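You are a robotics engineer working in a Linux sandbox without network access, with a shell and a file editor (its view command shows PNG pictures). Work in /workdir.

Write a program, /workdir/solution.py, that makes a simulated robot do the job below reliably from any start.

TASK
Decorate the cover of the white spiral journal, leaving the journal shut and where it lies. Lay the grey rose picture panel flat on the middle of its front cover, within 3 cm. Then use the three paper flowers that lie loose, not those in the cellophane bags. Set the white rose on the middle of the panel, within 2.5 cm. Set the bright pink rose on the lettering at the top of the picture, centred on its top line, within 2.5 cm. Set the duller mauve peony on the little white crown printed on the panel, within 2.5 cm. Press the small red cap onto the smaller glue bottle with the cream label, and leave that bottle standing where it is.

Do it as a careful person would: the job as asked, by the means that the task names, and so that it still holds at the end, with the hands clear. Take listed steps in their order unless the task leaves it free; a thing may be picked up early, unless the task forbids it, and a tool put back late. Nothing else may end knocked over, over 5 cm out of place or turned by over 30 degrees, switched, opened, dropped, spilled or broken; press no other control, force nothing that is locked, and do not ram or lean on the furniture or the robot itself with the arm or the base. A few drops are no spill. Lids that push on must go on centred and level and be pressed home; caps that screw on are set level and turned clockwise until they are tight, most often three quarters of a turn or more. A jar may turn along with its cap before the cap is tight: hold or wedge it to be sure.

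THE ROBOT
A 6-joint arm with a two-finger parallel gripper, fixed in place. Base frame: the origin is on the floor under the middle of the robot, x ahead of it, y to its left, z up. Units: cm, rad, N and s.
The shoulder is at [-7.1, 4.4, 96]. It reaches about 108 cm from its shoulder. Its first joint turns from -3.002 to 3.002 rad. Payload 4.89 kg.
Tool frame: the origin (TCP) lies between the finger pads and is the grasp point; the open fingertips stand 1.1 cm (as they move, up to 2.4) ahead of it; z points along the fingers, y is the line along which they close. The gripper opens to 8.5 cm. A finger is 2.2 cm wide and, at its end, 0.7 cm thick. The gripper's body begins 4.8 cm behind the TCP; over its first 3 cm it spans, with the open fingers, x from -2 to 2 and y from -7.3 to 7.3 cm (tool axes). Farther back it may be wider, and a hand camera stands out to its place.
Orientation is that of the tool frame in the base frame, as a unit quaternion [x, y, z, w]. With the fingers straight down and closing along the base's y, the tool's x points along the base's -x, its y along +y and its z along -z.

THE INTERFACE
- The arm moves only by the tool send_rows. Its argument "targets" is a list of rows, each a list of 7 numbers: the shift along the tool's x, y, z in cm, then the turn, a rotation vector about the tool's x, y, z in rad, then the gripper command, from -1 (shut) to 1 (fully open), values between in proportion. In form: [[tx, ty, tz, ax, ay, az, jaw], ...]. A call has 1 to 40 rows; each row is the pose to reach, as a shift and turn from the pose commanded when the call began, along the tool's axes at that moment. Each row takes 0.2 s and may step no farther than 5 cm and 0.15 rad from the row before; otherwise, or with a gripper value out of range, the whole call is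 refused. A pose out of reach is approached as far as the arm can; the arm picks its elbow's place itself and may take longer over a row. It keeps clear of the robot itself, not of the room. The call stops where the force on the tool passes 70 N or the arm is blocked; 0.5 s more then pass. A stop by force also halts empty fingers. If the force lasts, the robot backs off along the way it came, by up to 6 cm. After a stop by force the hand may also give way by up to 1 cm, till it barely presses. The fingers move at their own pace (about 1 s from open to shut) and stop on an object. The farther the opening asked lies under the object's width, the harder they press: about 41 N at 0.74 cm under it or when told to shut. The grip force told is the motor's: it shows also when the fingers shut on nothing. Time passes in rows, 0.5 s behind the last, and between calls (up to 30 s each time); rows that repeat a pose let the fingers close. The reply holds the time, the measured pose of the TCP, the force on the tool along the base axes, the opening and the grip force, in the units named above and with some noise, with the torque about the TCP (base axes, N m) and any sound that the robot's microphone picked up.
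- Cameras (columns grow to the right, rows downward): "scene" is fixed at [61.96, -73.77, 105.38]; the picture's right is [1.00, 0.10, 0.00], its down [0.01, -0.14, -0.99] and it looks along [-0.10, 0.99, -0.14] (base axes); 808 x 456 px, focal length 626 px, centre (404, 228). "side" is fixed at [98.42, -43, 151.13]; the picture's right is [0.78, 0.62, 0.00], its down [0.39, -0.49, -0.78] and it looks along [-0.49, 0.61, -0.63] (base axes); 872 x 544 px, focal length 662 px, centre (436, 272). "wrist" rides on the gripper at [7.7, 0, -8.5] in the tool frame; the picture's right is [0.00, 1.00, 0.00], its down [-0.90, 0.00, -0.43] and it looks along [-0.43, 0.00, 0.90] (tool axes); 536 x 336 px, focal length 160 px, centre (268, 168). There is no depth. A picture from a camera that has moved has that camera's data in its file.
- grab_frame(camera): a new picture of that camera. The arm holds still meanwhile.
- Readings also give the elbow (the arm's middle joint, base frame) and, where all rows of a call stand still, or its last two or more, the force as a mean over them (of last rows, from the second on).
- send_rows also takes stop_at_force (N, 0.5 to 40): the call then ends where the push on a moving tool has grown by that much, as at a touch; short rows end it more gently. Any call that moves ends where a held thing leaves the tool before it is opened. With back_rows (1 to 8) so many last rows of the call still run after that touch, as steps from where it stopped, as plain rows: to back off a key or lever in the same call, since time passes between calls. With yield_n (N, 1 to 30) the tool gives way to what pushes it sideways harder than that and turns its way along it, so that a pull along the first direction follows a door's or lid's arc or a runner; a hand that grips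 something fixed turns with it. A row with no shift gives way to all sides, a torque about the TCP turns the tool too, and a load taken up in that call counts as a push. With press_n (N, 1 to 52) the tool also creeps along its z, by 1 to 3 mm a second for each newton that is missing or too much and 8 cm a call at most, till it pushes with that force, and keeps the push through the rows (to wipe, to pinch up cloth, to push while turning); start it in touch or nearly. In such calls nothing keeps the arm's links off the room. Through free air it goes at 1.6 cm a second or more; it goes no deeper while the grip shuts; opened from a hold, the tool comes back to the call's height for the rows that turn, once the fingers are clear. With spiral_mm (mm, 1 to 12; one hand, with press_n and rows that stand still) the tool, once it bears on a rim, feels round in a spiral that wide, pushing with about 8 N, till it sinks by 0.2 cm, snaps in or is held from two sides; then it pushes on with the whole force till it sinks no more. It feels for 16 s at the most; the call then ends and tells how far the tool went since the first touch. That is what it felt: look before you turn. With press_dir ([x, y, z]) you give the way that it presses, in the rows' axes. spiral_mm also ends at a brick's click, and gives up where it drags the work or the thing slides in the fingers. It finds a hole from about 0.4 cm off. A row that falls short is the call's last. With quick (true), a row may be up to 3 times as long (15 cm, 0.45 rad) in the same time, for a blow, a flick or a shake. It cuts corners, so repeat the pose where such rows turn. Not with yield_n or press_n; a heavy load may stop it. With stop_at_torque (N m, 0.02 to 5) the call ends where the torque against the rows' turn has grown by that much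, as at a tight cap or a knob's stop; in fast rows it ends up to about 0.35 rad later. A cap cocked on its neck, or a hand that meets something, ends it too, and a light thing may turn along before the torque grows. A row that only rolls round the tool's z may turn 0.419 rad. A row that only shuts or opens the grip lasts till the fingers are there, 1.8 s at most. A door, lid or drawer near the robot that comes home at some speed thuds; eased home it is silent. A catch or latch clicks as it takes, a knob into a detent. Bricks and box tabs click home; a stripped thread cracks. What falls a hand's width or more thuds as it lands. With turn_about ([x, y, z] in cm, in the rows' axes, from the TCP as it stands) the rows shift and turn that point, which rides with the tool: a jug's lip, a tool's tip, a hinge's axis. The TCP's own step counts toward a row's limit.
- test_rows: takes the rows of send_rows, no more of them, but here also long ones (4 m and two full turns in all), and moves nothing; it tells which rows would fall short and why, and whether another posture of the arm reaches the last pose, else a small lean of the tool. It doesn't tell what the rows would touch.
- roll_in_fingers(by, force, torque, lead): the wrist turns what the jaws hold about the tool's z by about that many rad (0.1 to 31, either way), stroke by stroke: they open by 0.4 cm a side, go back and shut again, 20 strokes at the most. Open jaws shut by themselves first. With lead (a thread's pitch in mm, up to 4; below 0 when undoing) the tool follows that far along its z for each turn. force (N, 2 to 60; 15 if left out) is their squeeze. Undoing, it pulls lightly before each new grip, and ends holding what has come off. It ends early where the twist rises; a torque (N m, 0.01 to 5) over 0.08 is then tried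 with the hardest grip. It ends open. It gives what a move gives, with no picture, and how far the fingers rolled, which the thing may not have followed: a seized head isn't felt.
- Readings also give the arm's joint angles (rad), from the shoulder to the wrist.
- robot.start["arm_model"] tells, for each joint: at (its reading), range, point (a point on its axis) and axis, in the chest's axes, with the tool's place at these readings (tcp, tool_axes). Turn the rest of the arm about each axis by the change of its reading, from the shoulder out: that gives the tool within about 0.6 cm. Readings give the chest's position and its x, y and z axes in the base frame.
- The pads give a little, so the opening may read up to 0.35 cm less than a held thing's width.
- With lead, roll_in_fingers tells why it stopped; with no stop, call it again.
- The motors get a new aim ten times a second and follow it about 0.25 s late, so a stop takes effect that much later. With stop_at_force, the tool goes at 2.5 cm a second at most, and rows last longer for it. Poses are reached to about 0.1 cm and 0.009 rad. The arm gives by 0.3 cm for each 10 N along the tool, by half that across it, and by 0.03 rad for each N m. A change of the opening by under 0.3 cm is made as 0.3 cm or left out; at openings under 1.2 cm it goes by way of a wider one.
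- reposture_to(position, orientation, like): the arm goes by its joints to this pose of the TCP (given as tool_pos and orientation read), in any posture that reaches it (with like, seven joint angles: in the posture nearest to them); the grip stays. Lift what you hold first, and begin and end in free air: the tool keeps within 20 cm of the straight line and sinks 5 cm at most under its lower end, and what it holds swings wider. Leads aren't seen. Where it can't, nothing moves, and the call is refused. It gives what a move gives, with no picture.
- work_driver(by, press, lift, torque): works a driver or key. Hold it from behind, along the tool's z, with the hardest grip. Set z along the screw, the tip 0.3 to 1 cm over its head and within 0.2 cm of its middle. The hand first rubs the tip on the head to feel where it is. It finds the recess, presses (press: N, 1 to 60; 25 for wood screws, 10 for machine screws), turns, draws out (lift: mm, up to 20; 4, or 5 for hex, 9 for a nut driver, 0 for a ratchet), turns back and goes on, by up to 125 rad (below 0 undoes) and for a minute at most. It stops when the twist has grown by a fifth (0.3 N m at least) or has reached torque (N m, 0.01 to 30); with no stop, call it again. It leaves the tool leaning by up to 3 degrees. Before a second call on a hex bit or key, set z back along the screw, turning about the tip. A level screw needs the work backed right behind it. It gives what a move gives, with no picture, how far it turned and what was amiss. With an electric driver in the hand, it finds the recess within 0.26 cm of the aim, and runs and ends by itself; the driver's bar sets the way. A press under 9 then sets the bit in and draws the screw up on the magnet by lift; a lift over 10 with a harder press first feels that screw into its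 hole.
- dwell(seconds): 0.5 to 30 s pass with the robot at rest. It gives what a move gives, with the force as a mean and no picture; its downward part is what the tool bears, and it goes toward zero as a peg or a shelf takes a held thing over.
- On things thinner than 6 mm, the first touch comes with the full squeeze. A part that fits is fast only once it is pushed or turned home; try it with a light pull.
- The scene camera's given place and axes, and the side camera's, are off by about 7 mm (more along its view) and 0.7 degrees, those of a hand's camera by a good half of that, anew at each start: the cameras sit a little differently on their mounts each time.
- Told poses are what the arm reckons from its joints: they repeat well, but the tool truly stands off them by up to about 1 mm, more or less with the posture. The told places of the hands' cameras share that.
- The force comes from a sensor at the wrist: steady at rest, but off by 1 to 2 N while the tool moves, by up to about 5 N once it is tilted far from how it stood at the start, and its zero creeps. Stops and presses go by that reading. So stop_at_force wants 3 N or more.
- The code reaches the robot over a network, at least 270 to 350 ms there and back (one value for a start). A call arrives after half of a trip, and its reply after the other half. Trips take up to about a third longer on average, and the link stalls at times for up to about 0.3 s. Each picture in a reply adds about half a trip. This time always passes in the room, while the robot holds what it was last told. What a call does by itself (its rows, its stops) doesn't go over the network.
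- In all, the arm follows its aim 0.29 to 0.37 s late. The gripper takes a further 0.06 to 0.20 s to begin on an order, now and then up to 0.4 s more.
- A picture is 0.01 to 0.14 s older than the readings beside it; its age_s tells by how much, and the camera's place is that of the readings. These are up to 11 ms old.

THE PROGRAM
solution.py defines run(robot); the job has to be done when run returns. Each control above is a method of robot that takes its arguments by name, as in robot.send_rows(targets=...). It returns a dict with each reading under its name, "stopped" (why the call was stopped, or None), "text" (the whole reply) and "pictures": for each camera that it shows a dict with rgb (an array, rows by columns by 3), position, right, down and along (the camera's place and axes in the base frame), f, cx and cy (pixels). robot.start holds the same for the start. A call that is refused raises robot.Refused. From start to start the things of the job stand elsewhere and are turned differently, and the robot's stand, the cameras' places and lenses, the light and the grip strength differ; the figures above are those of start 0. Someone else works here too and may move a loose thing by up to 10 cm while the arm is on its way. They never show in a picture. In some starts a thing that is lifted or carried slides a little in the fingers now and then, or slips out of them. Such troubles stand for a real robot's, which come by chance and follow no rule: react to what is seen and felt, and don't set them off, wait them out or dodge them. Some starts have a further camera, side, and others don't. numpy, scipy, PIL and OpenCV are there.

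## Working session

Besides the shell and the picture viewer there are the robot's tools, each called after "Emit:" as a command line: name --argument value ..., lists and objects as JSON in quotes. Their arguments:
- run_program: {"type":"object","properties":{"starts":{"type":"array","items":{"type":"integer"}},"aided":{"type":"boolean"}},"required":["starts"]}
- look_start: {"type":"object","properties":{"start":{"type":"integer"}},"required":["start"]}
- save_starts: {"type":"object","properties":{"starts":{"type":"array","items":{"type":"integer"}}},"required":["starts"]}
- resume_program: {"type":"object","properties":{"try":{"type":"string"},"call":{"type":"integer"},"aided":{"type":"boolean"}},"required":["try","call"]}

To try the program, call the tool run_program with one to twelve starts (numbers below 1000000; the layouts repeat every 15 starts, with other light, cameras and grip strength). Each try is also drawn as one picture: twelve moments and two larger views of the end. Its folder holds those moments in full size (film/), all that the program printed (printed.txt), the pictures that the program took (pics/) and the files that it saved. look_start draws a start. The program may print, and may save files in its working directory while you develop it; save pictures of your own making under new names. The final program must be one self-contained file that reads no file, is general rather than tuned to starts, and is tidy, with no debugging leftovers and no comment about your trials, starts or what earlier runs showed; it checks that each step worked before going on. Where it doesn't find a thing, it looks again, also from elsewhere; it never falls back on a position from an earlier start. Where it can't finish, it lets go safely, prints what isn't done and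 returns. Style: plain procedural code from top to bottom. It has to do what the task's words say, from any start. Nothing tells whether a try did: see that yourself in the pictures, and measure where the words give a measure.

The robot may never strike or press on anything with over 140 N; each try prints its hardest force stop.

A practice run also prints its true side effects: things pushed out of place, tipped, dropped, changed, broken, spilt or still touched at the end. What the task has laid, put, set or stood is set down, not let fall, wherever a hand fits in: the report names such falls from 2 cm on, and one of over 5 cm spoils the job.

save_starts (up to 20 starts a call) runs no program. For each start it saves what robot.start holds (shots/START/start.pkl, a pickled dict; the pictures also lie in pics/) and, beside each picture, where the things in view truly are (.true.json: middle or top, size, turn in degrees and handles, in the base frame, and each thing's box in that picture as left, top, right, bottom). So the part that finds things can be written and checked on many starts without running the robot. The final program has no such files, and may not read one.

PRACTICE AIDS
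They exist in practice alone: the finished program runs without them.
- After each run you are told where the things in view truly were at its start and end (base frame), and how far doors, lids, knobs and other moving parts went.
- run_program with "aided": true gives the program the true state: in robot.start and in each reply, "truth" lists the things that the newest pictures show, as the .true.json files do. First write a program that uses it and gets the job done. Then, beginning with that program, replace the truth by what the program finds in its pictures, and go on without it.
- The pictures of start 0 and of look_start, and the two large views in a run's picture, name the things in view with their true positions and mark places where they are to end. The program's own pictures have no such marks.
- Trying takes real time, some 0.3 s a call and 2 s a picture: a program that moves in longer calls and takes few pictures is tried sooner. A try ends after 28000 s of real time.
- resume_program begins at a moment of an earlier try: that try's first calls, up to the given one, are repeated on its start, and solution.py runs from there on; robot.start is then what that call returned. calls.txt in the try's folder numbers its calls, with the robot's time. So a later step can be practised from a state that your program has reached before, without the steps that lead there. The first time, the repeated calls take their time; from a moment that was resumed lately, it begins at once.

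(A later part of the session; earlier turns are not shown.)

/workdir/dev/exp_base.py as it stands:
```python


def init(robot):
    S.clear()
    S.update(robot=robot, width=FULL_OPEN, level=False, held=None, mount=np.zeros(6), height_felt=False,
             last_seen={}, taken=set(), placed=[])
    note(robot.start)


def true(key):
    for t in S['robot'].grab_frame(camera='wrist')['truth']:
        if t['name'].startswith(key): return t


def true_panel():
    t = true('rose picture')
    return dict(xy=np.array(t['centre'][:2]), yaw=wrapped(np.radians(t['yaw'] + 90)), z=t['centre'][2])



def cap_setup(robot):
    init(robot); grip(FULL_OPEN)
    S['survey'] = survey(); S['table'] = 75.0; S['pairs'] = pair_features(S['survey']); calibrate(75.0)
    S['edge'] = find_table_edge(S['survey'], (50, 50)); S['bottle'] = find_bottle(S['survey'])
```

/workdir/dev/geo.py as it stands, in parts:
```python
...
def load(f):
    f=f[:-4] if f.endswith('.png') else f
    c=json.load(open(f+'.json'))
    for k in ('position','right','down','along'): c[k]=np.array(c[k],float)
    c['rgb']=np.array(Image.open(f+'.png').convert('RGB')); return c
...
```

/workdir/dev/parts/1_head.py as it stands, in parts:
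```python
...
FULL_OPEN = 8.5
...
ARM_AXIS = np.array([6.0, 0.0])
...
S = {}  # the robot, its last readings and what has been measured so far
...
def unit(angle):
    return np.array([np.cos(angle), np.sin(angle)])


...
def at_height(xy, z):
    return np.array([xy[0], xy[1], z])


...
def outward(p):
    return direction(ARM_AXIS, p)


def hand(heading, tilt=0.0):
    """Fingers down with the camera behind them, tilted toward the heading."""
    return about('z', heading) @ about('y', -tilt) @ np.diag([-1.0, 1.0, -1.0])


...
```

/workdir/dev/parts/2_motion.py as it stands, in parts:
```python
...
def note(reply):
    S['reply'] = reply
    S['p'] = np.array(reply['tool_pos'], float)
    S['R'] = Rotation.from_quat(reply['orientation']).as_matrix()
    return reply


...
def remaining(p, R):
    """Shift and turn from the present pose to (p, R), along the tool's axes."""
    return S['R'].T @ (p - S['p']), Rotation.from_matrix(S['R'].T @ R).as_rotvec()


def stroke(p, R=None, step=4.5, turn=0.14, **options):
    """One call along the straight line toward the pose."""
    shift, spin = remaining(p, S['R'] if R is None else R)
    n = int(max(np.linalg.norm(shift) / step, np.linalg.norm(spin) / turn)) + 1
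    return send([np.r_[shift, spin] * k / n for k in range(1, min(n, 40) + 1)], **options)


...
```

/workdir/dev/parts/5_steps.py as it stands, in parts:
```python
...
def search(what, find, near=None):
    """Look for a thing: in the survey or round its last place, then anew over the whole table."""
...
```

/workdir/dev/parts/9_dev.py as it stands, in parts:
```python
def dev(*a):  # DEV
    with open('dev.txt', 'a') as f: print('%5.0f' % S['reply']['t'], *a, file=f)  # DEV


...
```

Emit:
run_program --starts '[25,26,27,28,29,30]'

```text
start 25: the program ran to its end; ended at 537 s after 322 calls; force stops 0; side effects: none; picture: runs/045_start25/film.png
truly, at the start (base frame, cm): rose picture panel middle [46.0, 54.0, 75.1], turned -90.0 degrees; front of the white journal top [96.0, 21.2, 77.0], turned -90.0 degrees; full-blown white paper rose middle [82.9, 37.5, 76.0], turned -90.0 degrees; full-blown pink paper rose middle [83.7, 40.8, 76.0], turned -90.0 degrees; back of the picture panel, along its top edge top [51.4, 54.0, 75.0], turned 90.0 degrees; paper peony middle [60.4, 40.8, 76.0], turned -90.0 degrees; lower right corner of the picture panel top [42.4, 51.2, 75.1], turned -90.0 degrees; paper glue bottle middle [37.5, -8.1, 80.6], turned 132.0 degrees; ivory paper rosebud middle [70.6, -2.6, 75.7], turned -12.0 degrees; small pale pink paper rose middle [74.6, -1.2, 76.4], turned 119.0 degrees; small pale pink paper rose middle [72.8, -2.2, 75.9], turned -120.0 degrees; small pale pink paper rose middle [71.6, -5.1, 75.9], turned 89.0 degrees; small ivory paper rose middle [76.3, -0.4, 75.8], turned 30.0 degrees; red nozzle cap middle [49.0, -5.0, 76.4], turned -90.0 degrees; card sheet middle [70.9, 21.1, 75.2], its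 own corners [[56.7, 31.8, 75.2], [57.2, 9.8, 75.2], [85.2, 10.4, 75.2], [84.6, 32.4, 75.2]], 100% lying open; pale pink paper rosebud middle [73.9, -4.2, 75.8], turned 155.0 degrees
truly, at the end (base frame, cm): rose picture panel middle [95.9, 21.4, 77.1], turned -90.0 degrees; front of the white journal top [96.0, 21.2, 77.0], turned -90.0 degrees; full-blown white paper rose middle [96.2, 21.4, 78.0], turned -125.0 degrees; full-blown pink paper rose middle [100.8, 21.6, 78.0], turned -176.0 degrees; back of the picture panel, along its top edge top [101.2, 21.5, 77.0], turned 90.0 degrees; paper peony middle [92.6, 17.1, 78.0], turned -91.0 degrees; lower right corner of the picture panel top [92.2, 18.6, 77.2], turned -90.0 degrees; paper glue bottle middle [37.6, -8.1, 80.6], turned 132.0 degrees; red nozzle cap middle [37.6, -8.1, 85.7], turned 45.0 degrees; ivory paper rosebud middle [70.6, -2.6, 75.7], turned -12.0 degrees; small pale pink paper rose middle [71.6, -5.1, 75.9], turned 89.0 degrees; small pale pink paper rose middle [72.8, -2.2, 75.9], turned -120.0 degrees; pale pink paper rosebud middle [73.9, -4.2, 75.8], turned 155.0 degrees; tacky glue bottle middle [72.0, -28.0, 81.5], turned 85.0 degrees; small pale pink paper rose middle [74.6, -1.2, 76.4], turned 119.0 degrees; small pale pink paper rose middle [75.0, -6.2, 75.9], turned 96.0 degrees
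truly, parts that move: white journal cover turns from 0 (shut) to 180 (open) degrees: -0 at the start, -0 to -0 on the way, -0 at the end; first chipboard page of the white journal turns from 0 (shut) to 180 (open) degrees: -0 at the start, -0 to -0 on the way, -0 at the end; second chipboard page of the white journal turns from 0 (shut) to 180 (open) degrees: -0 at the start, -0 to -0 on the way, -0 at the end; third chipboard page of the white journal turns from 0 (shut) to 180 (open) degrees: -0 at the start, -0 to -0 on the way, -0 at the end; fourth chipboard page of the white journal turns from 0 (shut) to 180 (open) degrees: -0 at the start, -0 to -0 on the way, -0 at the end; fifth chipboard page of the white journal turns from 0 (shut) to 180 (open) degrees: -0 at the start, -0 to -0 on the way, -0 at the end; sixth chipboard page of the white journal turns from 0 (shut) to 180 (open) degrees: -0 at the start, -0 to -0 on the way, -0 at the end; seventh chipboard page of the white journal turns from 0 (shut) to 180 (open) degrees: -0 at the start, -0 to -0 on the way, -0 at the end
Trouble: the mauve peony is not in the fingers
All done.

start 26: the program ran to its end; ended at 445 s after 273 calls; force stops 0; side effects: none; picture: runs/045_start26/film.png
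truly, at the start (base frame, cm): rose picture panel middle [37.3, 57.2, 75.1], turned -90.0 degrees; front of the white journal top [91.0, 26.2, 77.0], turned -90.0 degrees; full-blown white paper rose middle [77.9, 42.5, 76.0], turned -90.0 degrees; full-blown pink paper rose middle [78.7, 45.8, 76.0], turned -90.0 degrees; back of the picture panel, along its top edge top [42.7, 57.2, 75.0], turned 90.0 degrees; paper peony middle [61.3, 42.4, 76.0], turned -90.0 degrees; lower right corner of the picture panel top [33.7, 54.4, 75.1], turned -90.0 degrees; paper glue bottle middle [40.3, 7.2, 80.6], turned 61.0 degrees
truly, at the end (base frame, cm): rose picture panel middle [92.2, 26.3, 77.1], turned -92.0 degrees; front of the white journal top [91.0, 26.2, 77.0], turned -90.0 degrees; full-blown white paper rose middle [92.4, 26.2, 78.0], turned -128.0 degrees; full-blown pink paper rose middle [97.1, 26.4, 78.0], turned -162.0 degrees; back of the picture panel, along its top edge top [97.5, 26.2, 77.0], turned 88.0 degrees; paper peony middle [87.2, 22.6, 78.0], turned -138.0 degrees; lower right corner of the picture panel top [88.5, 23.6, 77.2], turned -92.0 degrees; paper glue bottle middle [40.3, 7.3, 80.6], turned 61.0 degrees; red nozzle cap middle [40.3, 7.3, 85.7], turned 162.0 degrees; gold stud middle [60.1, -7.9, 75.4], turned -90.0 degrees; ivory paper rosebud middle [65.6, 2.4, 75.7], turned -12.0 degrees; small pale pink paper rose middle [66.6, -0.1, 75.9], turned 89.0 degrees; small pale pink paper rose middle [67.8, 2.8, 75.9], turned -120.0 degrees; small pale pink paper rose middle [69.6, 3.8, 76.4], turned 119.0 degrees; pale pink paper rosebud middle [68.9, 0.8, 75.8], turned 155.0 degrees; small pale pink paper rose middle [70.0, -1.2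, 75.9], turned 96.0 degrees
truly, parts that move: white journal cover turns from 0 (shut) to 180 (open) degrees: -0 at the start, -0 to -0 on the way, -0 at the end; first chipboard page of the white journal turns from 0 (shut) to 180 (open) degrees: -0 at the start, -0 to -0 on the way, -0 at the end; second chipboard page of the white journal turns from 0 (shut) to 180 (open) degrees: -0 at the start, -0 to -0 on the way, -0 at the end; third chipboard page of the white journal turns from 0 (shut) to 180 (open) degrees: -0 at the start, -0 to -0 on the way, -0 at the end; fourth chipboard page of the white journal turns from 0 (shut) to 180 (open) degrees: -0 at the start, -0 to -0 on the way, -0 at the end; fifth chipboard page of the white journal turns from 0 (shut) to 180 (open) degrees: -0 at the start, -0 to -0 on the way, -0 at the end; sixth chipboard page of the white journal turns from 0 (shut) to 180 (open) degrees: -0 at the start, -0 to -0 on the way, -0 at the end; seventh chipboard page of the white journal turns from 0 (shut) to 180 (open) degrees: -0 at the start, -0 to -0 on the way, -0 at the end
All done.

start 27: the program ran to its end; ended at 547 s after 313 calls; force stops 0; side effects: none; picture: runs/045_start27/film.png
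truly, at the start (base frame, cm): rose picture panel middle [41.7, 53.0, 75.1], turned -90.0 degrees; front of the white journal top [91.0, 21.2, 77.0], turned -90.0 degrees; full-blown white paper rose middle [77.9, 37.5, 76.0], turned -90.0 degrees; full-blown pink paper rose middle [78.7, 40.8, 76.0], turned -90.0 degrees; back of the picture panel, along its top edge top [47.1, 53.0, 75.0], turned 90.0 degrees; paper peony middle [69.9, 38.3, 76.0], turned -90.0 degrees; lower right corner of the picture panel top [38.1, 50.2, 75.1], turned -90.0 degrees; paper glue bottle middle [36.9, 24.2, 80.6], turned -21.0 degrees; card sheet middle [65.9, 21.1, 75.2], its own corners [[51.7, 31.8, 75.2], [52.2, 9.8, 75.2], [80.2, 10.4, 75.2], [79.6, 32.4, 75.2]], 100% lying open; black card offcut middle [56.5, 57.0, 75.0], its own corners [[54.5, 62.1, 75.0], [56.8, 51.5, 75.0], [58.5, 51.9, 75.0], [56.3, 62.5, 75.0]], 100% lying open; white card offcut middle [52.5, 58.0, 75.0], its own corners [[52.2, 63.0, 75.0], [51.5, 53.1, 75.0], [52.9, 53.0, 75.0], [53.6, 62.9, 75.0]], 100% lying open; large cream paper rose middle [76.0, 44.5, 76.1], turned -33.0 degrees; craft mat middle [74.2, 15.9, 75.1], turned -90.0 degrees; large deep pink paper rose middle [79.3, 44.8, 76.1], turned -90.0 degrees; large cream paper rose middle [77.3, 48.4, 75.9], turned -106.0 degrees; lace border strip middle [75.2, 13.0, 75.3], its own corners [[77.9, 18.4, 75.3], [69.4, 11.7, 75.3], [72.5, 7.7, 75.3], [81.0, 14.4, 75.3]], 100% lying open
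truly, at the end (base frame, cm): rose picture panel middle [90.5, 21.7, 77.1], turned -81.0 degrees; front of the white journal top [91.0, 21.2, 77.0], turned -90.0 degrees; full-blown white paper rose middle [90.8, 21.8, 78.0], turned -100.0 degrees; full-blown pink paper rose middle [95.3, 22.6, 78.0], turned -169.0 degrees; back of the picture panel, along its top edge top [95.8, 22.5, 77.0], turned 99.0 degrees; paper peony middle [85.8, 18.4, 78.0], turned -165.0 degrees; lower right corner of the picture panel top [87.4, 18.3, 77.2], turned -81.0 degrees; paper glue bottle middle [37.0, 24.2, 80.6], turned -21.0 degrees; red nozzle cap middle [37.0, 24.2, 85.7], turned -51.0 degrees; card sheet middle [65.9, 21.1, 75.2], its own corners [[51.7, 31.8, 75.2], [52.2, 9.8, 75.2], [80.2, 10.4, 75.2], [79.6, 32.4, 75.2]], 100% lying open; white card offcut middle [52.5, 58.0, 75.0], its own corners [[52.2, 63.0, 75.0], [51.5, 53.1, 75.0], [52.9, 53.0, 75.0], [53.6, 62.9, 75.0]], 100% lying open
truly, parts that move: white journal cover turns from 0 (shut) to 180 (open) degrees: -0 at the start, -0 to -0 on the way, -0 at the end; first chipboard page of the white journal turns from 0 (shut) to 180 (open) degrees: -0 at the start, -0 to -0 on the way, -0 at the end; second chipboard page of the white journal turns from 0 (shut) to 180 (open) degrees: -0 at the start, -0 to -0 on the way, -0 at the end; third chipboard page of the white journal turns from 0 (shut) to 180 (open) degrees: -0 at the start, -0 to -0 on the way, -0 at the end; fourth chipboard page of the white journal turns from 0 (shut) to 180 (open) degrees: -0 at the start, -0 to -0 on the way, -0 at the end; fifth chipboard page of the white journal turns from 0 (shut) to 180 (open) degrees: -0 at the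 start, -0 to -0 on the way, -0 at the end; sixth chipboard page of the white journal turns from 0 (shut) to 180 (open) degrees: -0 at the start, -0 to -0 on the way, -0 at the end; seventh chipboard page of the white journal turns from 0 (shut) to 180 (open) degrees: -0 at the start, -0 to -0 on the way, -0 at the end
All done.

start 28: the program ran to its end; ended at 443 s after 263 calls; force stops 0; side effects: none; picture: runs/045_start28/film.png
truly, at the start (base frame, cm): rose picture panel middle [37.3, 51.5, 75.1], turned -90.0 degrees; front of the white journal top [91.0, 21.2, 77.0], turned -90.0 degrees; full-blown white paper rose middle [79.8, 35.4, 76.0], turned 67.0 degrees; full-blown pink paper rose middle [78.7, 40.8, 76.0], turned -90.0 degrees; back of the picture panel, along its top edge top [42.7, 51.5, 75.0], turned 90.0 degrees; paper peony middle [59.9, 37.0, 76.0], turned -90.0 degrees; lower right corner of the picture panel top [33.7, 48.7, 75.1], turned -90.0 degrees; paper glue bottle middle [44.9, 9.2, 80.6], turned 44.0 degrees; card sheet middle [65.9, 21.1, 75.2], its own corners [[51.7, 31.8, 75.2], [52.2, 9.8, 75.2], [80.2, 10.4, 75.2], [79.6, 32.4, 75.2]], 100% lying open; ivory paper rosebud middle [65.6, -2.6, 75.7], turned -12.0 degrees; small pale pink paper rose middle [69.6, -1.2, 76.4], turned 119.0 degrees; small pale pink paper rose middle [67.8, -2.2, 75.9], turned -120.0 degrees; red nozzle cap middle [44.0, -5.0, 76.4], turned -90.0 degrees; craft mat middle [74.2, 15.9, 75.1], turned -90.0 degrees; small ivory paper rose middle [71.3, -0.4, 75.8], turned 30.0 degrees; small pale pink paper rose middle [66.6, -5.1, 75.9], turned 89.0 degrees
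truly, at the end (base frame, cm): rose picture panel middle [90.9, 21.4, 77.1], turned -89.0 degrees; front of the white journal top [91.0, 21.2, 77.0], turned -90.0 degrees; full-blown white paper rose middle [91.2, 21.5, 78.0], turned 40.0 degrees; full-blown pink paper rose middle [95.9, 21.5, 78.0], turned -167.0 degrees; back of the picture panel, along its top edge top [96.3, 21.5, 77.0], turned 91.0 degrees; paper peony middle [87.6, 17.1, 78.0], turned -89.0 degrees; lower right corner of the picture panel top [87.3, 18.5, 77.2], turned -89.0 degrees; paper glue bottle middle [44.9, 9.1, 80.6], turned 45.0 degrees; red nozzle cap middle [44.9, 9.1, 85.7], turned -162.0 degrees; ivory paper rosebud middle [65.6, -2.6, 75.7], turned -12.0 degrees; card sheet middle [65.9, 21.1, 75.2], its own corners [[51.7, 31.8, 75.2], [52.2, 9.8, 75.2], [80.2, 10.4, 75.2], [79.6, 32.4, 75.2]], 100% lying open; small pale pink paper rose middle [67.8, -2.2, 75.9], turned -120.0 degrees; small pale pink paper rose middle [66.6, -5.1, 75.9], turned 89.0 degrees; small pale pink paper rose middle [69.6, -1.2, 76.4], turned 119.0 degrees; small ivory paper rose middle [71.3, -0.4, 75.8], turned 30.0 degrees; medium pale pink paper rose middle [71.0, -3.4, 76.0], turned -117.0 degrees
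truly, parts that move: white journal cover turns from 0 (shut) to 180 (open) degrees: -0 at the start, -0 to -0 on the way, -0 at the end; first chipboard page of the white journal turns from 0 (shut) to 180 (open) degrees: -0 at the start, -0 to -0 on the way, -0 at the end; second chipboard page of the white journal turns from 0 (shut) to 180 (open) degrees: -0 at the start, -0 to -0 on the way, -0 at the end; third chipboard page of the white journal turns from 0 (shut) to 180 (open) degrees: -0 at the start, -0 to -0 on the way, -0 at the end; fourth chipboard page of the white journal turns from 0 (shut) to 180 (open) degrees: -0 at the start, -0 to -0 on the way, -0 at the end; fifth chipboard page of the white journal turns from 0 (shut) to 180 (open) degrees: -0 at the start, -0 to -0 on the way, -0 at the end; sixth chipboard page of the white journal turns from 0 (shut) to 180 (open) degrees: -0 at the start, -0 to -0 on the way, -0 at the end; seventh chipboard page of the white journal turns from 0 (shut) to 180 (open) degrees: -0 at the start, -0 to -0 on the way, -0 at the end
All done.

start 29: the program ran to its end; ended at 45 s after 35 calls; force stops 0; side effects: none; picture: runs/045_start29/film.png
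truly, at the start (base frame, cm): rose picture panel middle [38.9, 59.9, 75.1], turned -90.0 degrees; front of the white journal top [96.0, 26.2, 77.0], turned -90.0 degrees; full-blown white paper rose middle [82.9, 42.5, 76.0], turned -90.0 degrees; full-blown pink paper rose middle [83.7, 45.8, 76.0], turned -90.0 degrees; back of the picture panel, along its top edge top [44.3, 59.9, 75.0], turned 90.0 degrees; paper peony middle [67.1, 44.8, 76.0], turned -90.0 degrees; lower right corner of the picture panel top [35.3, 57.1, 75.1], turned -90.0 degrees; paper glue bottle middle [40.9, 17.5, 80.6], turned 85.0 degrees
truly, at the end (base frame, cm): rose picture panel middle [38.9, 59.9, 75.1], turned -90.0 degrees; front of the white journal top [96.0, 26.2, 77.0], turned -90.0 degrees; full-blown white paper rose middle [82.9, 42.5, 76.0], turned -90.0 degrees; full-blown pink paper rose middle [83.7, 45.8, 76.0], turned -90.0 degrees; back of the picture panel, along its top edge top [44.3, 59.9, 75.0], turned 90.0 degrees; paper peony middle [67.1, 44.8, 76.0], turned -90.0 degrees; lower right corner of the picture panel top [35.3, 57.1, 75.1], turned -90.0 degrees; paper glue bottle middle [40.9, 17.5, 80.6], turned 85.0 degrees
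Trouble: the hand cannot reach [ 38.   0. 110.]
Trouble: the hand cannot reach [ 38.   0. 110.]
Trouble: the hand cannot reach [ 38.   0. 110.]
Trouble: the hand cannot reach [ 38.   0. 110.]
Trouble: the hand cannot reach [ 38.   0. 110.]
Trouble: the hand cannot reach [ 38.   0. 110.]
Trouble: the hand cannot reach [ 38.   0. 110.]
Not done: panel, white rose, pink rose, mauve peony, cap

start 30: the program ran to its end; ended at 454 s after 276 calls; force stops 0; side effects: none; picture: runs/045_start30/film.png
truly, at the start (base frame, cm): rose picture panel middle [37.4, 58.8, 75.1], turned -90.0 degrees; front of the white journal top [91.0, 26.2, 77.0], turned -90.0 degrees; full-blown white paper rose middle [77.9, 42.5, 76.0], turned -90.0 degrees; full-blown pink paper rose middle [78.7, 45.8, 76.0], turned -90.0 degrees; back of the picture panel, along its top edge top [42.8, 58.8, 75.0], turned 90.0 degrees; paper peony middle [58.5, 41.4, 76.0], turned -90.0 degrees; lower right corner of the picture panel top [33.8, 56.0, 75.1], turned -90.0 degrees; paper glue bottle middle [34.7, 12.8, 80.6], turned 157.0 degrees; white card offcut middle [52.5, 63.0, 75.0], its own corners [[52.2, 68.0, 75.0], [51.5, 58.1, 75.0], [52.9, 58.0, 75.0], [53.6, 67.9, 75.0]], 100% lying open; black card offcut middle [56.5, 62.0, 75.0], its own corners [[54.5, 67.1, 75.0], [56.8, 56.5, 75.0], [58.5, 56.9, 75.0], [56.3, 67.5, 75.0]], 100% lying open
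truly, at the end (base frame, cm): rose picture panel middle [90.9, 26.3, 77.1], turned -90.0 degrees; front of the white journal top [91.0, 26.2, 77.0], turned -90.0 degrees; full-blown white paper rose middle [91.4, 26.2, 78.0], turned -94.0 degrees; full-blown pink paper rose middle [95.8, 26.3, 78.0], turned -165.0 degrees; back of the picture panel, along its top edge top [96.3, 26.3, 77.0], turned 90.0 degrees; paper peony middle [87.3, 22.0, 78.0], turned -92.0 degrees; lower right corner of the picture panel top [87.3, 23.5, 77.2], turned -90.0 degrees; paper glue bottle middle [34.6, 12.7, 80.6], turned 157.0 degrees; red nozzle cap middle [34.6, 12.7, 85.7], turned 175.0 degrees; ivory paper rosebud middle [65.6, 2.4, 75.7], turned -12.0 degrees; gold stud middle [60.1, -7.9, 75.4], turned -90.0 degrees; small pale pink paper rose middle [66.6, -0.1, 75.9], turned 89.0 degrees; card sheet middle [65.9, 26.1, 75.2], its own corners [[51.7, 36.8, 75.2], [52.2, 14.8, 75.2], [80.2, 15.4, 75.2], [79.6, 37.4, 75.2]], 100% lying open; small pale pink paper rose middle [67.8, 2.8, 75.9], turned -120.0 degrees; small pale pink paper rose middle [69.6, 3.8, 76.4], turned 119.0 degrees; pale pink paper rosebud middle [68.9, 0.8, 75.8], turned 155.0 degrees
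truly, parts that move: white journal cover turns from 0 (shut) to 180 (open) degrees: -0 at the start, -0 to -0 on the way, -0 at the end; first chipboard page of the white journal turns from 0 (shut) to 180 (open) degrees: -0 at the start, -0 to -0 on the way, -0 at the end; second chipboard page of the white journal turns from 0 (shut) to 180 (open) degrees: -0 at the start, -0 to -0 on the way, -0 at the end; third chipboard page of the white journal turns from 0 (shut) to 180 (open) degrees: -0 at the start, -0 to -0 on the way, -0 at the end; fourth chipboard page of the white journal turns from 0 (shut) to 180 (open) degrees: -0 at the start, -0 to -0 on the way, -0 at the end; fifth chipboard page of the white journal turns from 0 (shut) to 180 (open) degrees: -0 at the start, -0 to -0 on the way, -0 at the end; sixth chipboard page of the white journal turns from 0 (shut) to 180 (open) degrees: -0 at the start, -0 to -0 on the way, -0 at the end; seventh chipboard page of the white journal turns from 0 (shut) to 180 (open) degrees: -0 at the start, -0 to -0 on the way, -0 at the end
All done.
```

```bash
cd /workdir; ls runs/045_start29; cat runs/045_start29/calls.txt | cut -c1-400 | head -20; cat runs/045_start29/dev.txt
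```

```text
calls.txt
dev.txt
film
film.png
pics
printed.txt
solution.py
1 1.1 s send_rows
2 3.5 s send_rows
3 4.7 s send_rows
4 5.9 s send_rows
5 7.3 s send_rows
6 8.6 s send_rows
7 10.0 s send_rows
8 11.2 s send_rows
9 12.4 s send_rows
10 13.6 s send_rows
11 14.9 s send_rows
12 16.2 s send_rows
13 17.4 s send_rows
14 18.7 s send_rows
15 19.9 s send_rows
16 21.1 s send_rows
17 22.4 s send_rows
18 23.6 s send_rows
19 24.8 s send_rows
20 26.1 s send_rows
    7 TROUBLE the hand cannot reach [ 38.   0. 110.]
   14 TROUBLE the hand cannot reach [ 38.   0. 110.]
   20 TROUBLE the hand cannot reach [ 38.   0. 110.]
   26 TROUBLE the hand cannot reach [ 38.   0. 110.]
   32 TROUBLE the hand cannot reach [ 38.   0. 110.]
   38 TROUBLE the hand cannot reach [ 38.   0. 110.]
   44 TROUBLE the hand cannot reach [ 38.   0. 110.]
```

Emit:
save_starts --starts '[29]'

```text
shots/29: start.pkl, pics/000_scene.true.json, pics/000_wrist.true.json, pics/000_side.true.json
```

View /workdir/runs/045_start29/film.png

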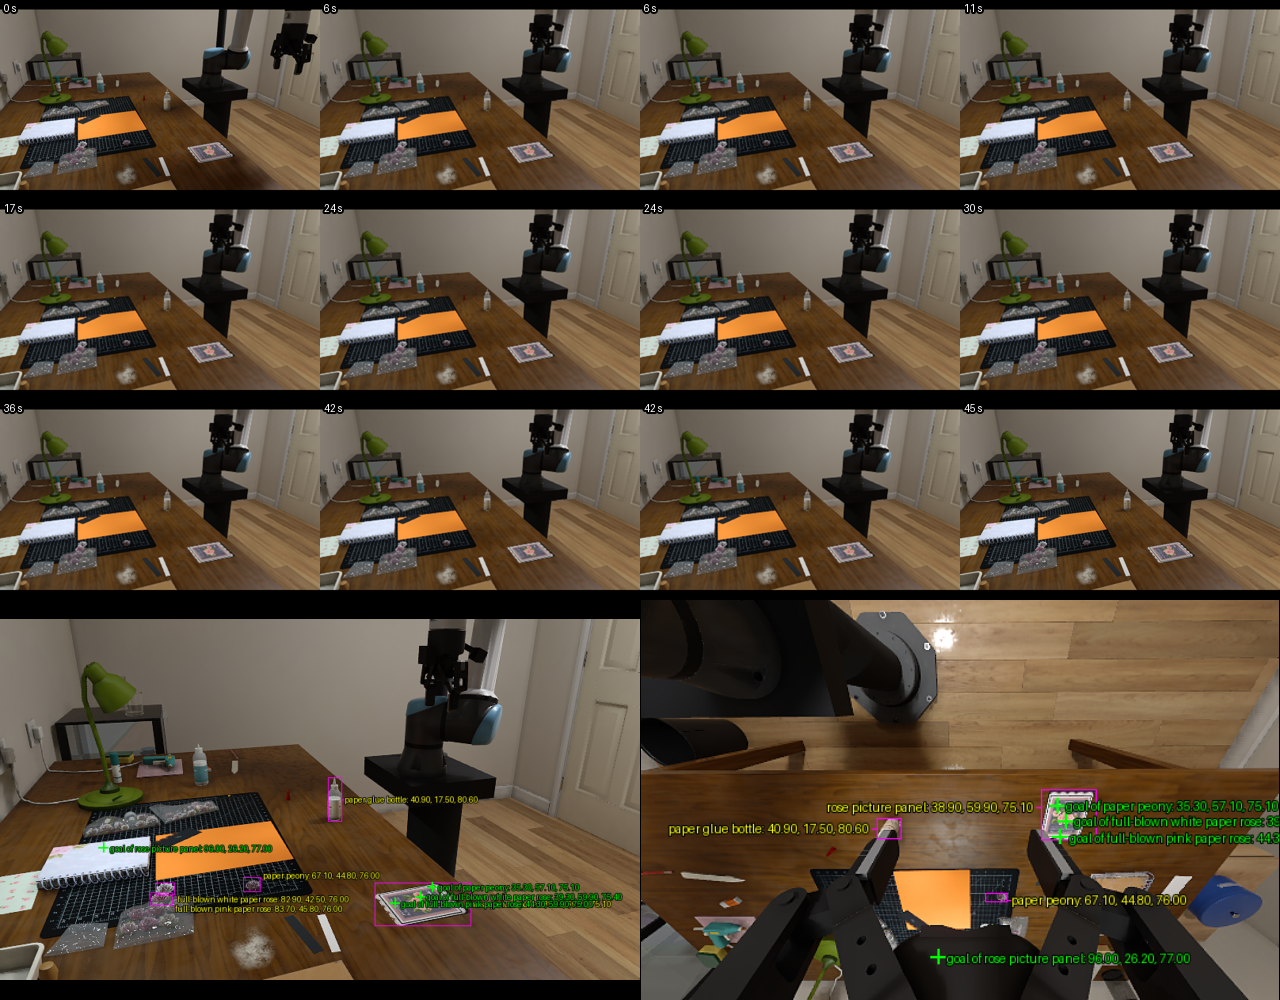

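```bash
cd /workdir; python3 - <<'E'
import pickle,glob,numpy as np
for f in sorted(glob.glob('shots/*/start.pkl'),key=lambda s:int(s.split('/')[1])):
    s=pickle.load(open(f,'rb'))
    print(f.split('/')[1], s['tool_pos'], s['orientation'], s.get('joint_angles') or s.get('joint angles'), )
print(s.keys())
E
```

```text
0 [11.06, 56.6, 101.1] [0.0, 1.0, 0.0, 0.0] [1.244, 0.192, 0.0, 1.702, 1.892, 1.571, 1.244]
1 [45.69, 35.56, 107.43] [0.0, 1.0, 0.0, 0.0] [0.476, 0.07, 0.0, 1.674, 1.745, 1.571, 0.476]
2 [18.43, 52.94, 101.33] [0.0, 1.0, 0.0, 0.0] [1.091, 0.131, 0.0, 1.766, 1.899, 1.571, 1.091]
3 [55.04, 3.01, 108.44] [0.0, 1.0, 0.0, 0.0] [-0.215, -0.035, 0.0, 1.756, 1.721, 1.571, -0.215]
4 [54.9, 11.21, 108.96] [0.0, 1.0, 0.0, 0.0] [-0.045, -0.012, 0.0, 1.719, 1.707, 1.571, -0.044]
5 [54.11, -14.59, 110.33] [0.0, 1.0, 0.0, 0.0] [-0.564, -0.012, 0.0, 1.684, 1.672, 1.571, -0.564]
6 [57.66, 15.96, 105.47] [0.001, 1.0, 0.0, 0.0] [0.049, 0.098, 0.0, 1.695, 1.792, 1.571, 0.051]
7 [42.21, 30.83, 106.33] [0.0, 1.0, 0.0, -0.001] [0.421, -0.065, 0.0, 1.838, 1.772, 1.571, 0.421]
8 [33.29, 43.57, 103.97] [0.0, 1.0, 0.001, 0.001] [0.747, 0.042, 0.0, 1.794, 1.838, 1.571, 0.747]
9 [40.23, 35.81, 101.58] [0.0, 1.0, 0.0, 0.0] [0.534, 0.014, 0.0, 1.887, 1.902, 1.571, 0.534]
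10 [20.6, 58.24, 108.5] [0.0, 1.0, 0.0, 0.0] [1.1, 0.229, 0.0, 1.463, 1.691, 1.571, 1.1]
11 [54.68, 12.21, 105.84] [0.0, 1.0, 0.0, 0.0] [-0.024, 0.002, 0.0, 1.785, 1.787, 1.571, -0.023]
12 [55.22, 3.66, 106.23] [0.0, 1.0, 0.0, 0.0] [-0.201, -0.019, 0.0, 1.798, 1.778, 1.571, -0.201]
13 [57.36, 5.14, 109.96] [0.0, 1.0, 0.0, 0.0] [-0.162, 0.021, 0.0, 1.66, 1.681, 1.571, -0.162]
14 [34.02, 45.2, 106.28] [-0.001, 1.0, 0.0, 0.0] [0.761, 0.073, 0.0, 1.702, 1.773, 1.571, 0.759]
29 [11.42, 59.79, 103.52] [0.001, 1.0, 0.001, 0.0] [1.255, 0.25, 0.0, 1.567, 1.817, 1.571, 1.257]
dict_keys(['stopped', 'text', 't', 'tool_pos', 'orientation', 'contact_force', 'moment', 'gripper_width', 'grip_force', 'joint angles', 'elbow', 'chest position', 'chest axes', 'pictures', 'arm_model'])
```

Emit:
save_starts --starts '[0,1,2,3,4,5,6,7,8,9,10,11,12,13,14]'

```text
shots/0: start.pkl, pics/000_scene.true.json, pics/000_wrist.true.json, pics/000_side.true.json
shots/1: start.pkl, pics/000_scene.true.json, pics/000_wrist.true.json, pics/000_side.true.json
shots/2: start.pkl, pics/000_scene.true.json, pics/000_wrist.true.json, pics/000_side.true.json
shots/3: start.pkl, pics/000_scene.true.json, pics/000_wrist.true.json, pics/000_side.true.json
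shots/4: start.pkl, pics/000_scene.true.json, pics/000_wrist.true.json, pics/000_side.true.json
shots/5: start.pkl, pics/000_scene.true.json, pics/000_wrist.true.json, pics/000_side.true.json
shots/6: start.pkl, pics/000_scene.true.json, pics/000_wrist.true.json, pics/000_side.true.json
shots/7: start.pkl, pics/000_scene.true.json, pics/000_wrist.true.json, pics/000_side.true.json
shots/8: start.pkl, pics/000_scene.true.json, pics/000_wrist.true.json, pics/000_side.true.json
shots/9: start.pkl, pics/000_scene.true.json, pics/000_wrist.true.json, pics/000_side.true.json
shots/10: start.pkl, pics/000_scene.true.json, pics/000_wrist.true.json, pics/000_side.true.json
shots/11: start.pkl, pics/000_scene.true.json, pics/000_wrist.true.json, pics/000_side.true.json
shots/12: start.pkl, pics/000_scene.true.json, pics/000_wrist.true.json, pics/000_side.true.json
shots/13: start.pkl, pics/000_scene.true.json, pics/000_wrist.true.json, pics/000_side.true.json
shots/14: start.pkl, pics/000_scene.true.json, pics/000_wrist.true.json, pics/000_side.true.json
```

```bash
cd /workdir/dev; cat exp.sh; sh exp.sh <<'E'
def run(robot):
    S.clear()
    S.update(robot=robot, width=FULL_OPEN, level=False, held=None, mount=np.zeros(6), height_felt=False, last_seen={}, taken=set(), placed=[])
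    note(robot.start)
    print(robot.start['chest position'], robot.start['arm_model'])
    r = stroke(np.array([38,0,110.]), hand(0))
    print(r['text'])
    r = stroke(np.array([38,0,110.]), hand(0))
    print(r['text'])
    r = stroke(np.array([42,0,110.]), hand(0))
    print(r['text'])
    r = stroke(np.array([38,0,110.]), hand(0))
    print(r['text'])
E
```

```text
#!/bin/sh
# build solution.py with the run() from stdin appended
cd /workdir && cat dev/parts/[1-9]_*.py > solution.py && cat dev/exp_base.py - >> solution.py
```

Emit:
run_program --starts '[29]' --aided true

```text
start 29: the program ran to its end; ended at 6 s after 4 calls; force stops 0; side effects: none; picture: runs/048_start29/film.png
truly, at the start (base frame, cm): rose picture panel middle [38.9, 59.9, 75.1], turned -90.0 degrees; front of the white journal top [96.0, 26.2, 77.0], turned -90.0 degrees; full-blown white paper rose middle [82.9, 42.5, 76.0], turned -90.0 degrees; full-blown pink paper rose middle [83.7, 45.8, 76.0], turned -90.0 degrees; back of the picture panel, along its top edge top [44.3, 59.9, 75.0], turned 90.0 degrees; paper peony middle [67.1, 44.8, 76.0], turned -90.0 degrees; lower right corner of the picture panel top [35.3, 57.1, 75.1], turned -90.0 degrees; paper glue bottle middle [40.9, 17.5, 80.6], turned 85.0 degrees
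truly, at the end (base frame, cm): rose picture panel middle [38.9, 59.9, 75.1], turned -90.0 degrees; front of the white journal top [96.0, 26.2, 77.0], turned -90.0 degrees; full-blown white paper rose middle [82.9, 42.5, 76.0], turned -90.0 degrees; full-blown pink paper rose middle [83.7, 45.8, 76.0], turned -90.0 degrees; back of the picture panel, along its top edge top [44.3, 59.9, 75.0], turned 90.0 degrees; paper peony middle [67.1, 44.8, 76.0], turned -90.0 degrees; lower right corner of the picture panel top [35.3, 57.1, 75.1], turned -90.0 degrees; paper glue bottle middle [40.9, 17.5, 80.6], turned 85.0 degrees
.0, 0.0, 0.0], [-0.9508, 0.3099, 0.0], [0.9508, -0.3099, 0.0], [-0.3099, -0.9508, -0.001], [-0.0001, 0.0011, -1.0]], 'slides': [False, False, False, False, False, False, False], 'tcp': [11.39, 59.8, 7.5], 'tool_axes': [[-1.0, 0.0013, 0.0001], [0.0013, 1.0, 0.0011], [-0.0001, 0.0011, -1.0]]}
t: 2.3
tool_pos: [22.6, 34.5, 106.28]
orientation: [0.001, 1.0, 0.002, 0.0]
contact_force: [0.0, 0.5, -0.5]
moment: [-0.07, 0.02, 0.01]
gripper_width: 8.5
grip_force: 0.1
joint angles: [0.764, -0.309, 0.0, 2.033, 1.728, 1.569, 0.764]
elbow: [-3.81, -8.39, 136.51]
out of reach, approached as far as the arm can: row 7 (row 7: the arm would meet the robot's body; short by 2.9 cm and 0.0 rad)
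joints allow a turn about the tool's z of: [2.269, -3.665]
chest position: [-0.0, -0.02, 95.99]
chest axes: [[1.0, 0.0, 0.0], [0.0, 1.0, 0.0], [0.0, 0.0, 1.0]]
t: 3.5
tool_pos: [22.67, 34.4, 106.28]
orientation: [0.001, 1.0, 0.001, 0.0]
contact_force: [0.8, 0.1, -0.3]
moment: [-0.01, 0.13, 0.0]
gripper_width: 8.5
grip_force: 0.1
joint angles: [0.761, -0.309, 0.0, 2.035, 1.726, 1.571, 0.763]
elbow: [-3.91, -8.41, 136.49]
out of reach, approached as far as the arm can: row 1 (row 1: the arm would meet the robot's body; short by 4.1 cm and 0.0 rad)
joints allow a turn about the tool's z of: [2.269, -3.665]
chest position: [-0.0, -0.02, 95.99]
chest axes: [[1.0, 0.0, 0.0], [0.0, 1.0, 0.0], [0.0, 0.0, 1.0]]
t: 4.7
tool_pos: [22.67, 34.4, 106.29]
orientation: [0.001, 1.0, 0.001, 0.0]
contact_force: [0.8, 0.3, -0.2]
moment: [-0.03, 0.14, 0.0]
gripper_width: 8.5
grip_force: 0.1
joint angles: [0.761, -0.309, 0.0, 2.035, 1.726, 1.571, 0.763]
elbow: [-3.91, -8.41, 136.49]
out of reach, approached as far as the arm can: row 1 (row 1: the arm would meet the robot's body; short by 4.4 cm and 0.0 rad)
joints allow a turn about the tool's z of: [2.269, -3.665]
chest position: [-0.0, -0.02, 95.99]
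chest axes: [[1.0, 0.0, 0.0], [0.0, 1.0, 0.0], [0.0, 0.0, 1.0]]
t: 5.9
tool_pos: [22.67, 34.4, 106.29]
orientation: [0.001, 1.0, 0.001, 0.0]
contact_force: [1.0, 0.1, -0.2]
moment: [-0.02, 0.18, 0.0]
gripper_width: 8.5
grip_force: 0.1
joint angles: [0.761, -0.309, 0.0, 2.035, 1.726, 1.571, 0.763]
elbow: [-3.91, -8.41, 136.49]
out of reach, approached as far as the arm can: row 1 (row 1: the arm would meet the robot's body; short by 4.2 cm and 0.0 rad)
joints allow a turn about the tool's z of: [2.269, -3.665]
chest position: [-0.0, -0.02, 95.99]
chest axes: [[1.0, 0.0, 0.0], [0.0, 1.0, 0.0], [0.0, 0.0, 1.0]]
```

```bash
cd /workdir; python3 - <<'E'
import pickle,glob,numpy as np,cv2
ims=[]
for f in sorted(glob.glob('shots/*/start.pkl'),key=lambda s:int(s.split('/')[1])):
    s=pickle.load(open(f,'rb'))
    print(f.split('/')[1], {k:np.round(p['position'],0).tolist() for k,p in s['pictures'].items() if k!='wrist'})
s=pickle.load(open('shots/29/start.pkl','rb'))
print(s['arm_model'])
ims=[cv2.resize(np.uint8(p['rgb'])[...,::-1],(800,480)) for k,p in s['pictures'].items()]
s=pickle.load(open('shots/14/start.pkl','rb'))
ims+=[cv2.resize(np.uint8(s['pictures']['scene']['rgb'])[...,::-1],(800,480))]
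cv2.imwrite('dev/mast.png',np.vstack([np.hstack(ims[:2]),np.hstack(ims[2:4])]))
E
```

```text
0 {'scene': [62.0, -74.0, 105.0], 'side': [98.0, -43.0, 151.0]}
1 {'scene': [23.0, 103.0, 124.0], 'side': [107.0, -45.0, 151.0]}
2 {'scene': [-26.0, 117.0, 130.0], 'side': [51.0, -45.0, 162.0]}
3 {'scene': [16.0, 105.0, 121.0], 'side': [66.0, 99.0, 154.0]}
4 {'scene': [53.0, -68.0, 130.0], 'side': [83.0, 79.0, 167.0]}
5 {'scene': [61.0, 116.0, 107.0], 'side': [-0.0, 81.0, 142.0]}
6 {'scene': [54.0, -68.0, 128.0], 'side': [11.0, 59.0, 164.0]}
7 {'scene': [-4.0, 89.0, 116.0], 'side': [59.0, -60.0, 143.0]}
8 {'scene': [-26.0, 56.0, 106.0], 'side': [66.0, 96.0, 143.0]}
9 {'scene': [74.0, 112.0, 112.0], 'side': [100.0, 69.0, 163.0]}
10 {'scene': [-2.0, 89.0, 133.0], 'side': [69.0, 112.0, 140.0]}
11 {'scene': [62.0, -101.0, 130.0], 'side': [-15.0, 66.0, 140.0]}
12 {'scene': [49.0, -74.0, 116.0], 'side': [107.0, -13.0, 170.0]}
13 {'scene': [6.0, 96.0, 120.0], 'side': [76.0, 93.0, 151.0]}
14 {'scene': [-16.0, 74.0, 124.0], 'side': [92.0, 103.0, 192.0]}
29 {'scene': [77.0, 123.0, 121.0], 'side': [64.0, -35.0, 175.0]}
{'at': [1.25559, 0.24888, 0.0, 1.56661, 1.81654, 1.57045, 1.25699], 'range': [[-2.96706, 2.96706], [-1.65806, 1.95477], [0.0, 0.0], [0.03491, 2.86234], [-1.15192, 4.76475], [-2.96706, 2.96706], [-3.05433, 3.05433]], 'point': [[6.0, 0.0, 0.0], [-7.12, 4.28, 0.0], [-7.12, 4.28, 0.0], [8.58, 10.17, 41.19], [20.37, 46.33, 31.69], [8.29, 50.27, 31.69], [11.39, 59.78, 21.7]], 'axis': [[0.0, 0.0, 1.0], [-0.9508, 0.3099, 0.0], [0.0, 0.0, 0.0], [-0.9508, 0.3099, 0.0], [0.9508, -0.3099, 0.0], [-0.3099, -0.9508, -0.001], [-0.0001, 0.0011, -1.0]], 'slides': [False, False, False, False, False, False, False], 'tcp': [11.39, 59.8, 7.5], 'tool_axes': [[-1.0, 0.0013, 0.0001], [0.0013, 1.0,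 0.0011], [-0.0001, 0.0011, -1.0]]}
```

View /workdir/dev/mast.png

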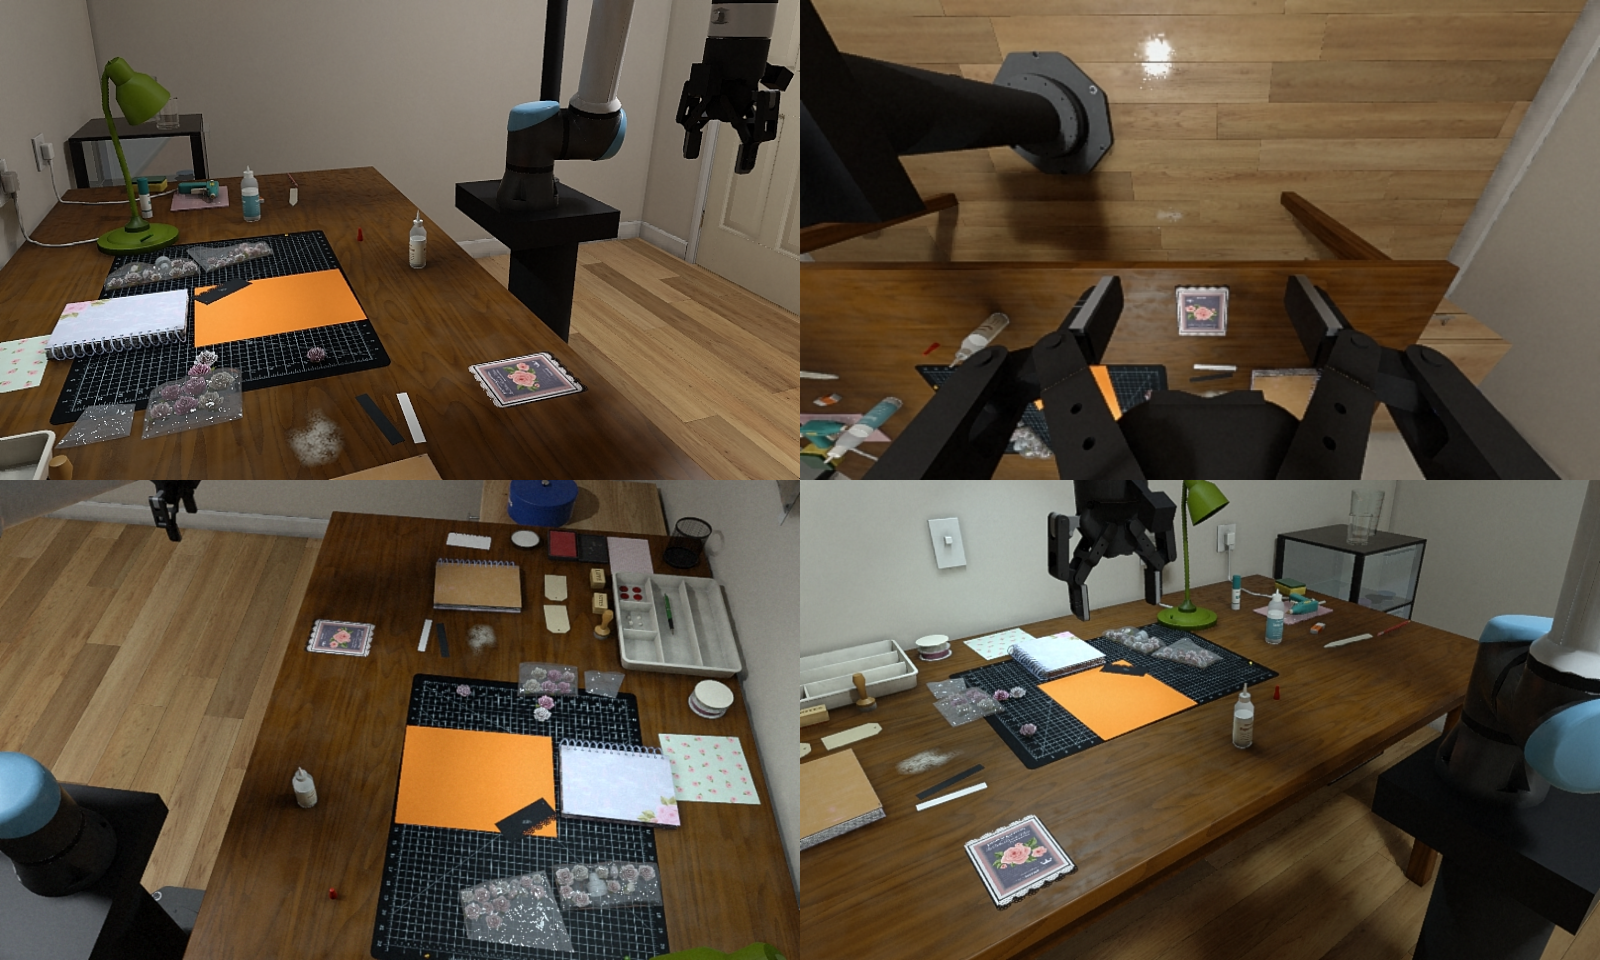

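```bash
cd /workdir/dev; sh exp.sh <<'E'
import re
def run(robot):
    S.clear()
    S.update(robot=robot, width=FULL_OPEN, level=False, held=None, mount=np.zeros(6), height_felt=False, last_seen={}, taken=set(), placed=[])
    note(robot.start)
    first = True
    for z in (110, 100, 94, 86, 78):
        line = []
        for b in (-30, -10, 0, 10, 20, 30, 40, 50, 60, 70, 85):
            b = np.radians(b)
            # go round at radius 55, then inward by 1 cm rows
            b0 = outward(S['p'])
            pts = [(at_height(ARM_AXIS + 56 * unit(b0 + (b - b0) * k / 4), 105), b0 + (b - b0) * k / 4) for k in range(1, 5)]
            pts += [(at_height(ARM_AXIS + r * unit(b), z), b) for r in range(52, 17, -1)]
            rows = [[float(v) for v in (*np.concatenate(remaining(p, hand(h))), 1)] for p, h in pts]
            t = robot.test_rows(targets=rows)['text']
            if first: dev(t); first = False
            m = re.search(r'rows? (\d+)', t)
            line.append('%3d%s' % (52 - (int(m.group(1)) - 5), 'b' if 'body' in t else ' ') if m else '  - ')
        dev('z', z, ' '.join(line))
E
```

```text
(no output)
```

Emit:
run_program --starts '[29,0]' --aided true

```text
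start 29: the program ran to its end; ended at 22 s after 55 calls; force stops 0; side effects: none; picture: runs/049_start29/film.png
truly, at the start (base frame, cm): rose picture panel middle [38.9, 59.9, 75.1], turned -90.0 degrees; front of the white journal top [96.0, 26.2, 77.0], turned -90.0 degrees; full-blown white paper rose middle [82.9, 42.5, 76.0], turned -90.0 degrees; full-blown pink paper rose middle [83.7, 45.8, 76.0], turned -90.0 degrees; back of the picture panel, along its top edge top [44.3, 59.9, 75.0], turned 90.0 degrees; paper peony middle [67.1, 44.8, 76.0], turned -90.0 degrees; lower right corner of the picture panel top [35.3, 57.1, 75.1], turned -90.0 degrees; paper glue bottle middle [40.9, 17.5, 80.6], turned 85.0 degrees
truly, at the end (base frame, cm): rose picture panel middle [38.9, 59.9, 75.1], turned -90.0 degrees; front of the white journal top [96.0, 26.2, 77.0], turned -90.0 degrees; full-blown white paper rose middle [82.9, 42.5, 76.0], turned -90.0 degrees; full-blown pink paper rose middle [83.7, 45.8, 76.0], turned -90.0 degrees; back of the picture panel, along its top edge top [44.3, 59.9, 75.0], turned 90.0 degrees; paper peony middle [67.1, 44.8, 76.0], turned -90.0 degrees; lower right corner of the picture panel top [35.3, 57.1, 75.1], turned -90.0 degrees; paper glue bottle middle [40.9, 17.5, 80.6], turned 85.0 degrees

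start 0: the program ran to its end; ended at 21 s after 55 calls; force stops 0; side effects: none; picture: runs/049_start0/film.png
truly, at the start (base frame, cm): rose picture panel middle [37.4, 58.8, 75.1], turned -90.0 degrees; front of the white journal top [91.0, 26.2, 77.0], turned -90.0 degrees; full-blown white paper rose middle [77.9, 42.5, 76.0], turned -90.0 degrees; full-blown pink paper rose middle [78.7, 45.8, 76.0], turned -90.0 degrees; back of the picture panel, along its top edge top [42.8, 58.8, 75.0], turned 90.0 degrees; paper peony middle [58.5, 41.4, 76.0], turned -90.0 degrees; lower right corner of the picture panel top [33.8, 56.0, 75.1], turned -90.0 degrees; paper glue bottle middle [34.7, 12.8, 80.6], turned 157.0 degrees
truly, at the end (base frame, cm): rose picture panel middle [37.4, 58.8, 75.1], turned -90.0 degrees; front of the white journal top [91.0, 26.2, 77.0], turned -90.0 degrees; full-blown white paper rose middle [77.9, 42.5, 76.0], turned -90.0 degrees; full-blown pink paper rose middle [78.7, 45.8, 76.0], turned -90.0 degrees; back of the picture panel, along its top edge top [42.8, 58.8, 75.0], turned 90.0 degrees; paper peony middle [58.5, 41.4, 76.0], turned -90.0 degrees; lower right corner of the picture panel top [33.8, 56.0, 75.1], turned -90.0 degrees; paper glue bottle middle [34.7, 12.8, 80.6], turned 157.0 degrees
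```

```bash
cd /workdir; for d in $(ls -d runs/* | tail -2); do echo $d; cut -c1-600 $d/dev.txt; done
```

```text
runs/049_start0
    0 every row is in reach
    0 z 110   -    -    -    -    -    -    -    -   37b  39b  39b
    0 z 100   -    -    -    -    -    -    -    -   35b  37b  37b
    0 z 94  18b  18b  18b  18b  18b  18b  18b  18b  32b  34b  35b
    0 z 86  20b  20b  20b  20b  20b  20b  20b  20b  20b  28b  29b
    0 z 78  26b  26b  26b  26b  26b  26b  26b  26b  26b  26b  26b
runs/049_start29
    0 every row is in reach
    0 z 110   -    -    -    -    -    -    -    -   37b  39b  39b
    0 z 100   -    -    -    -    -    -    -    -   35b  37b  37b
    0 z 94  18b  18b  18b  18b  18b  18b  18b  18b  32b  34b  34b
    0 z 86  20b  20b  20b  20b  20b  20b  20b  20b  20b  28b  29b
    0 z 78  26b  26b  26b  26b  26b  26b  26b  26b  26b  26b  26b
```

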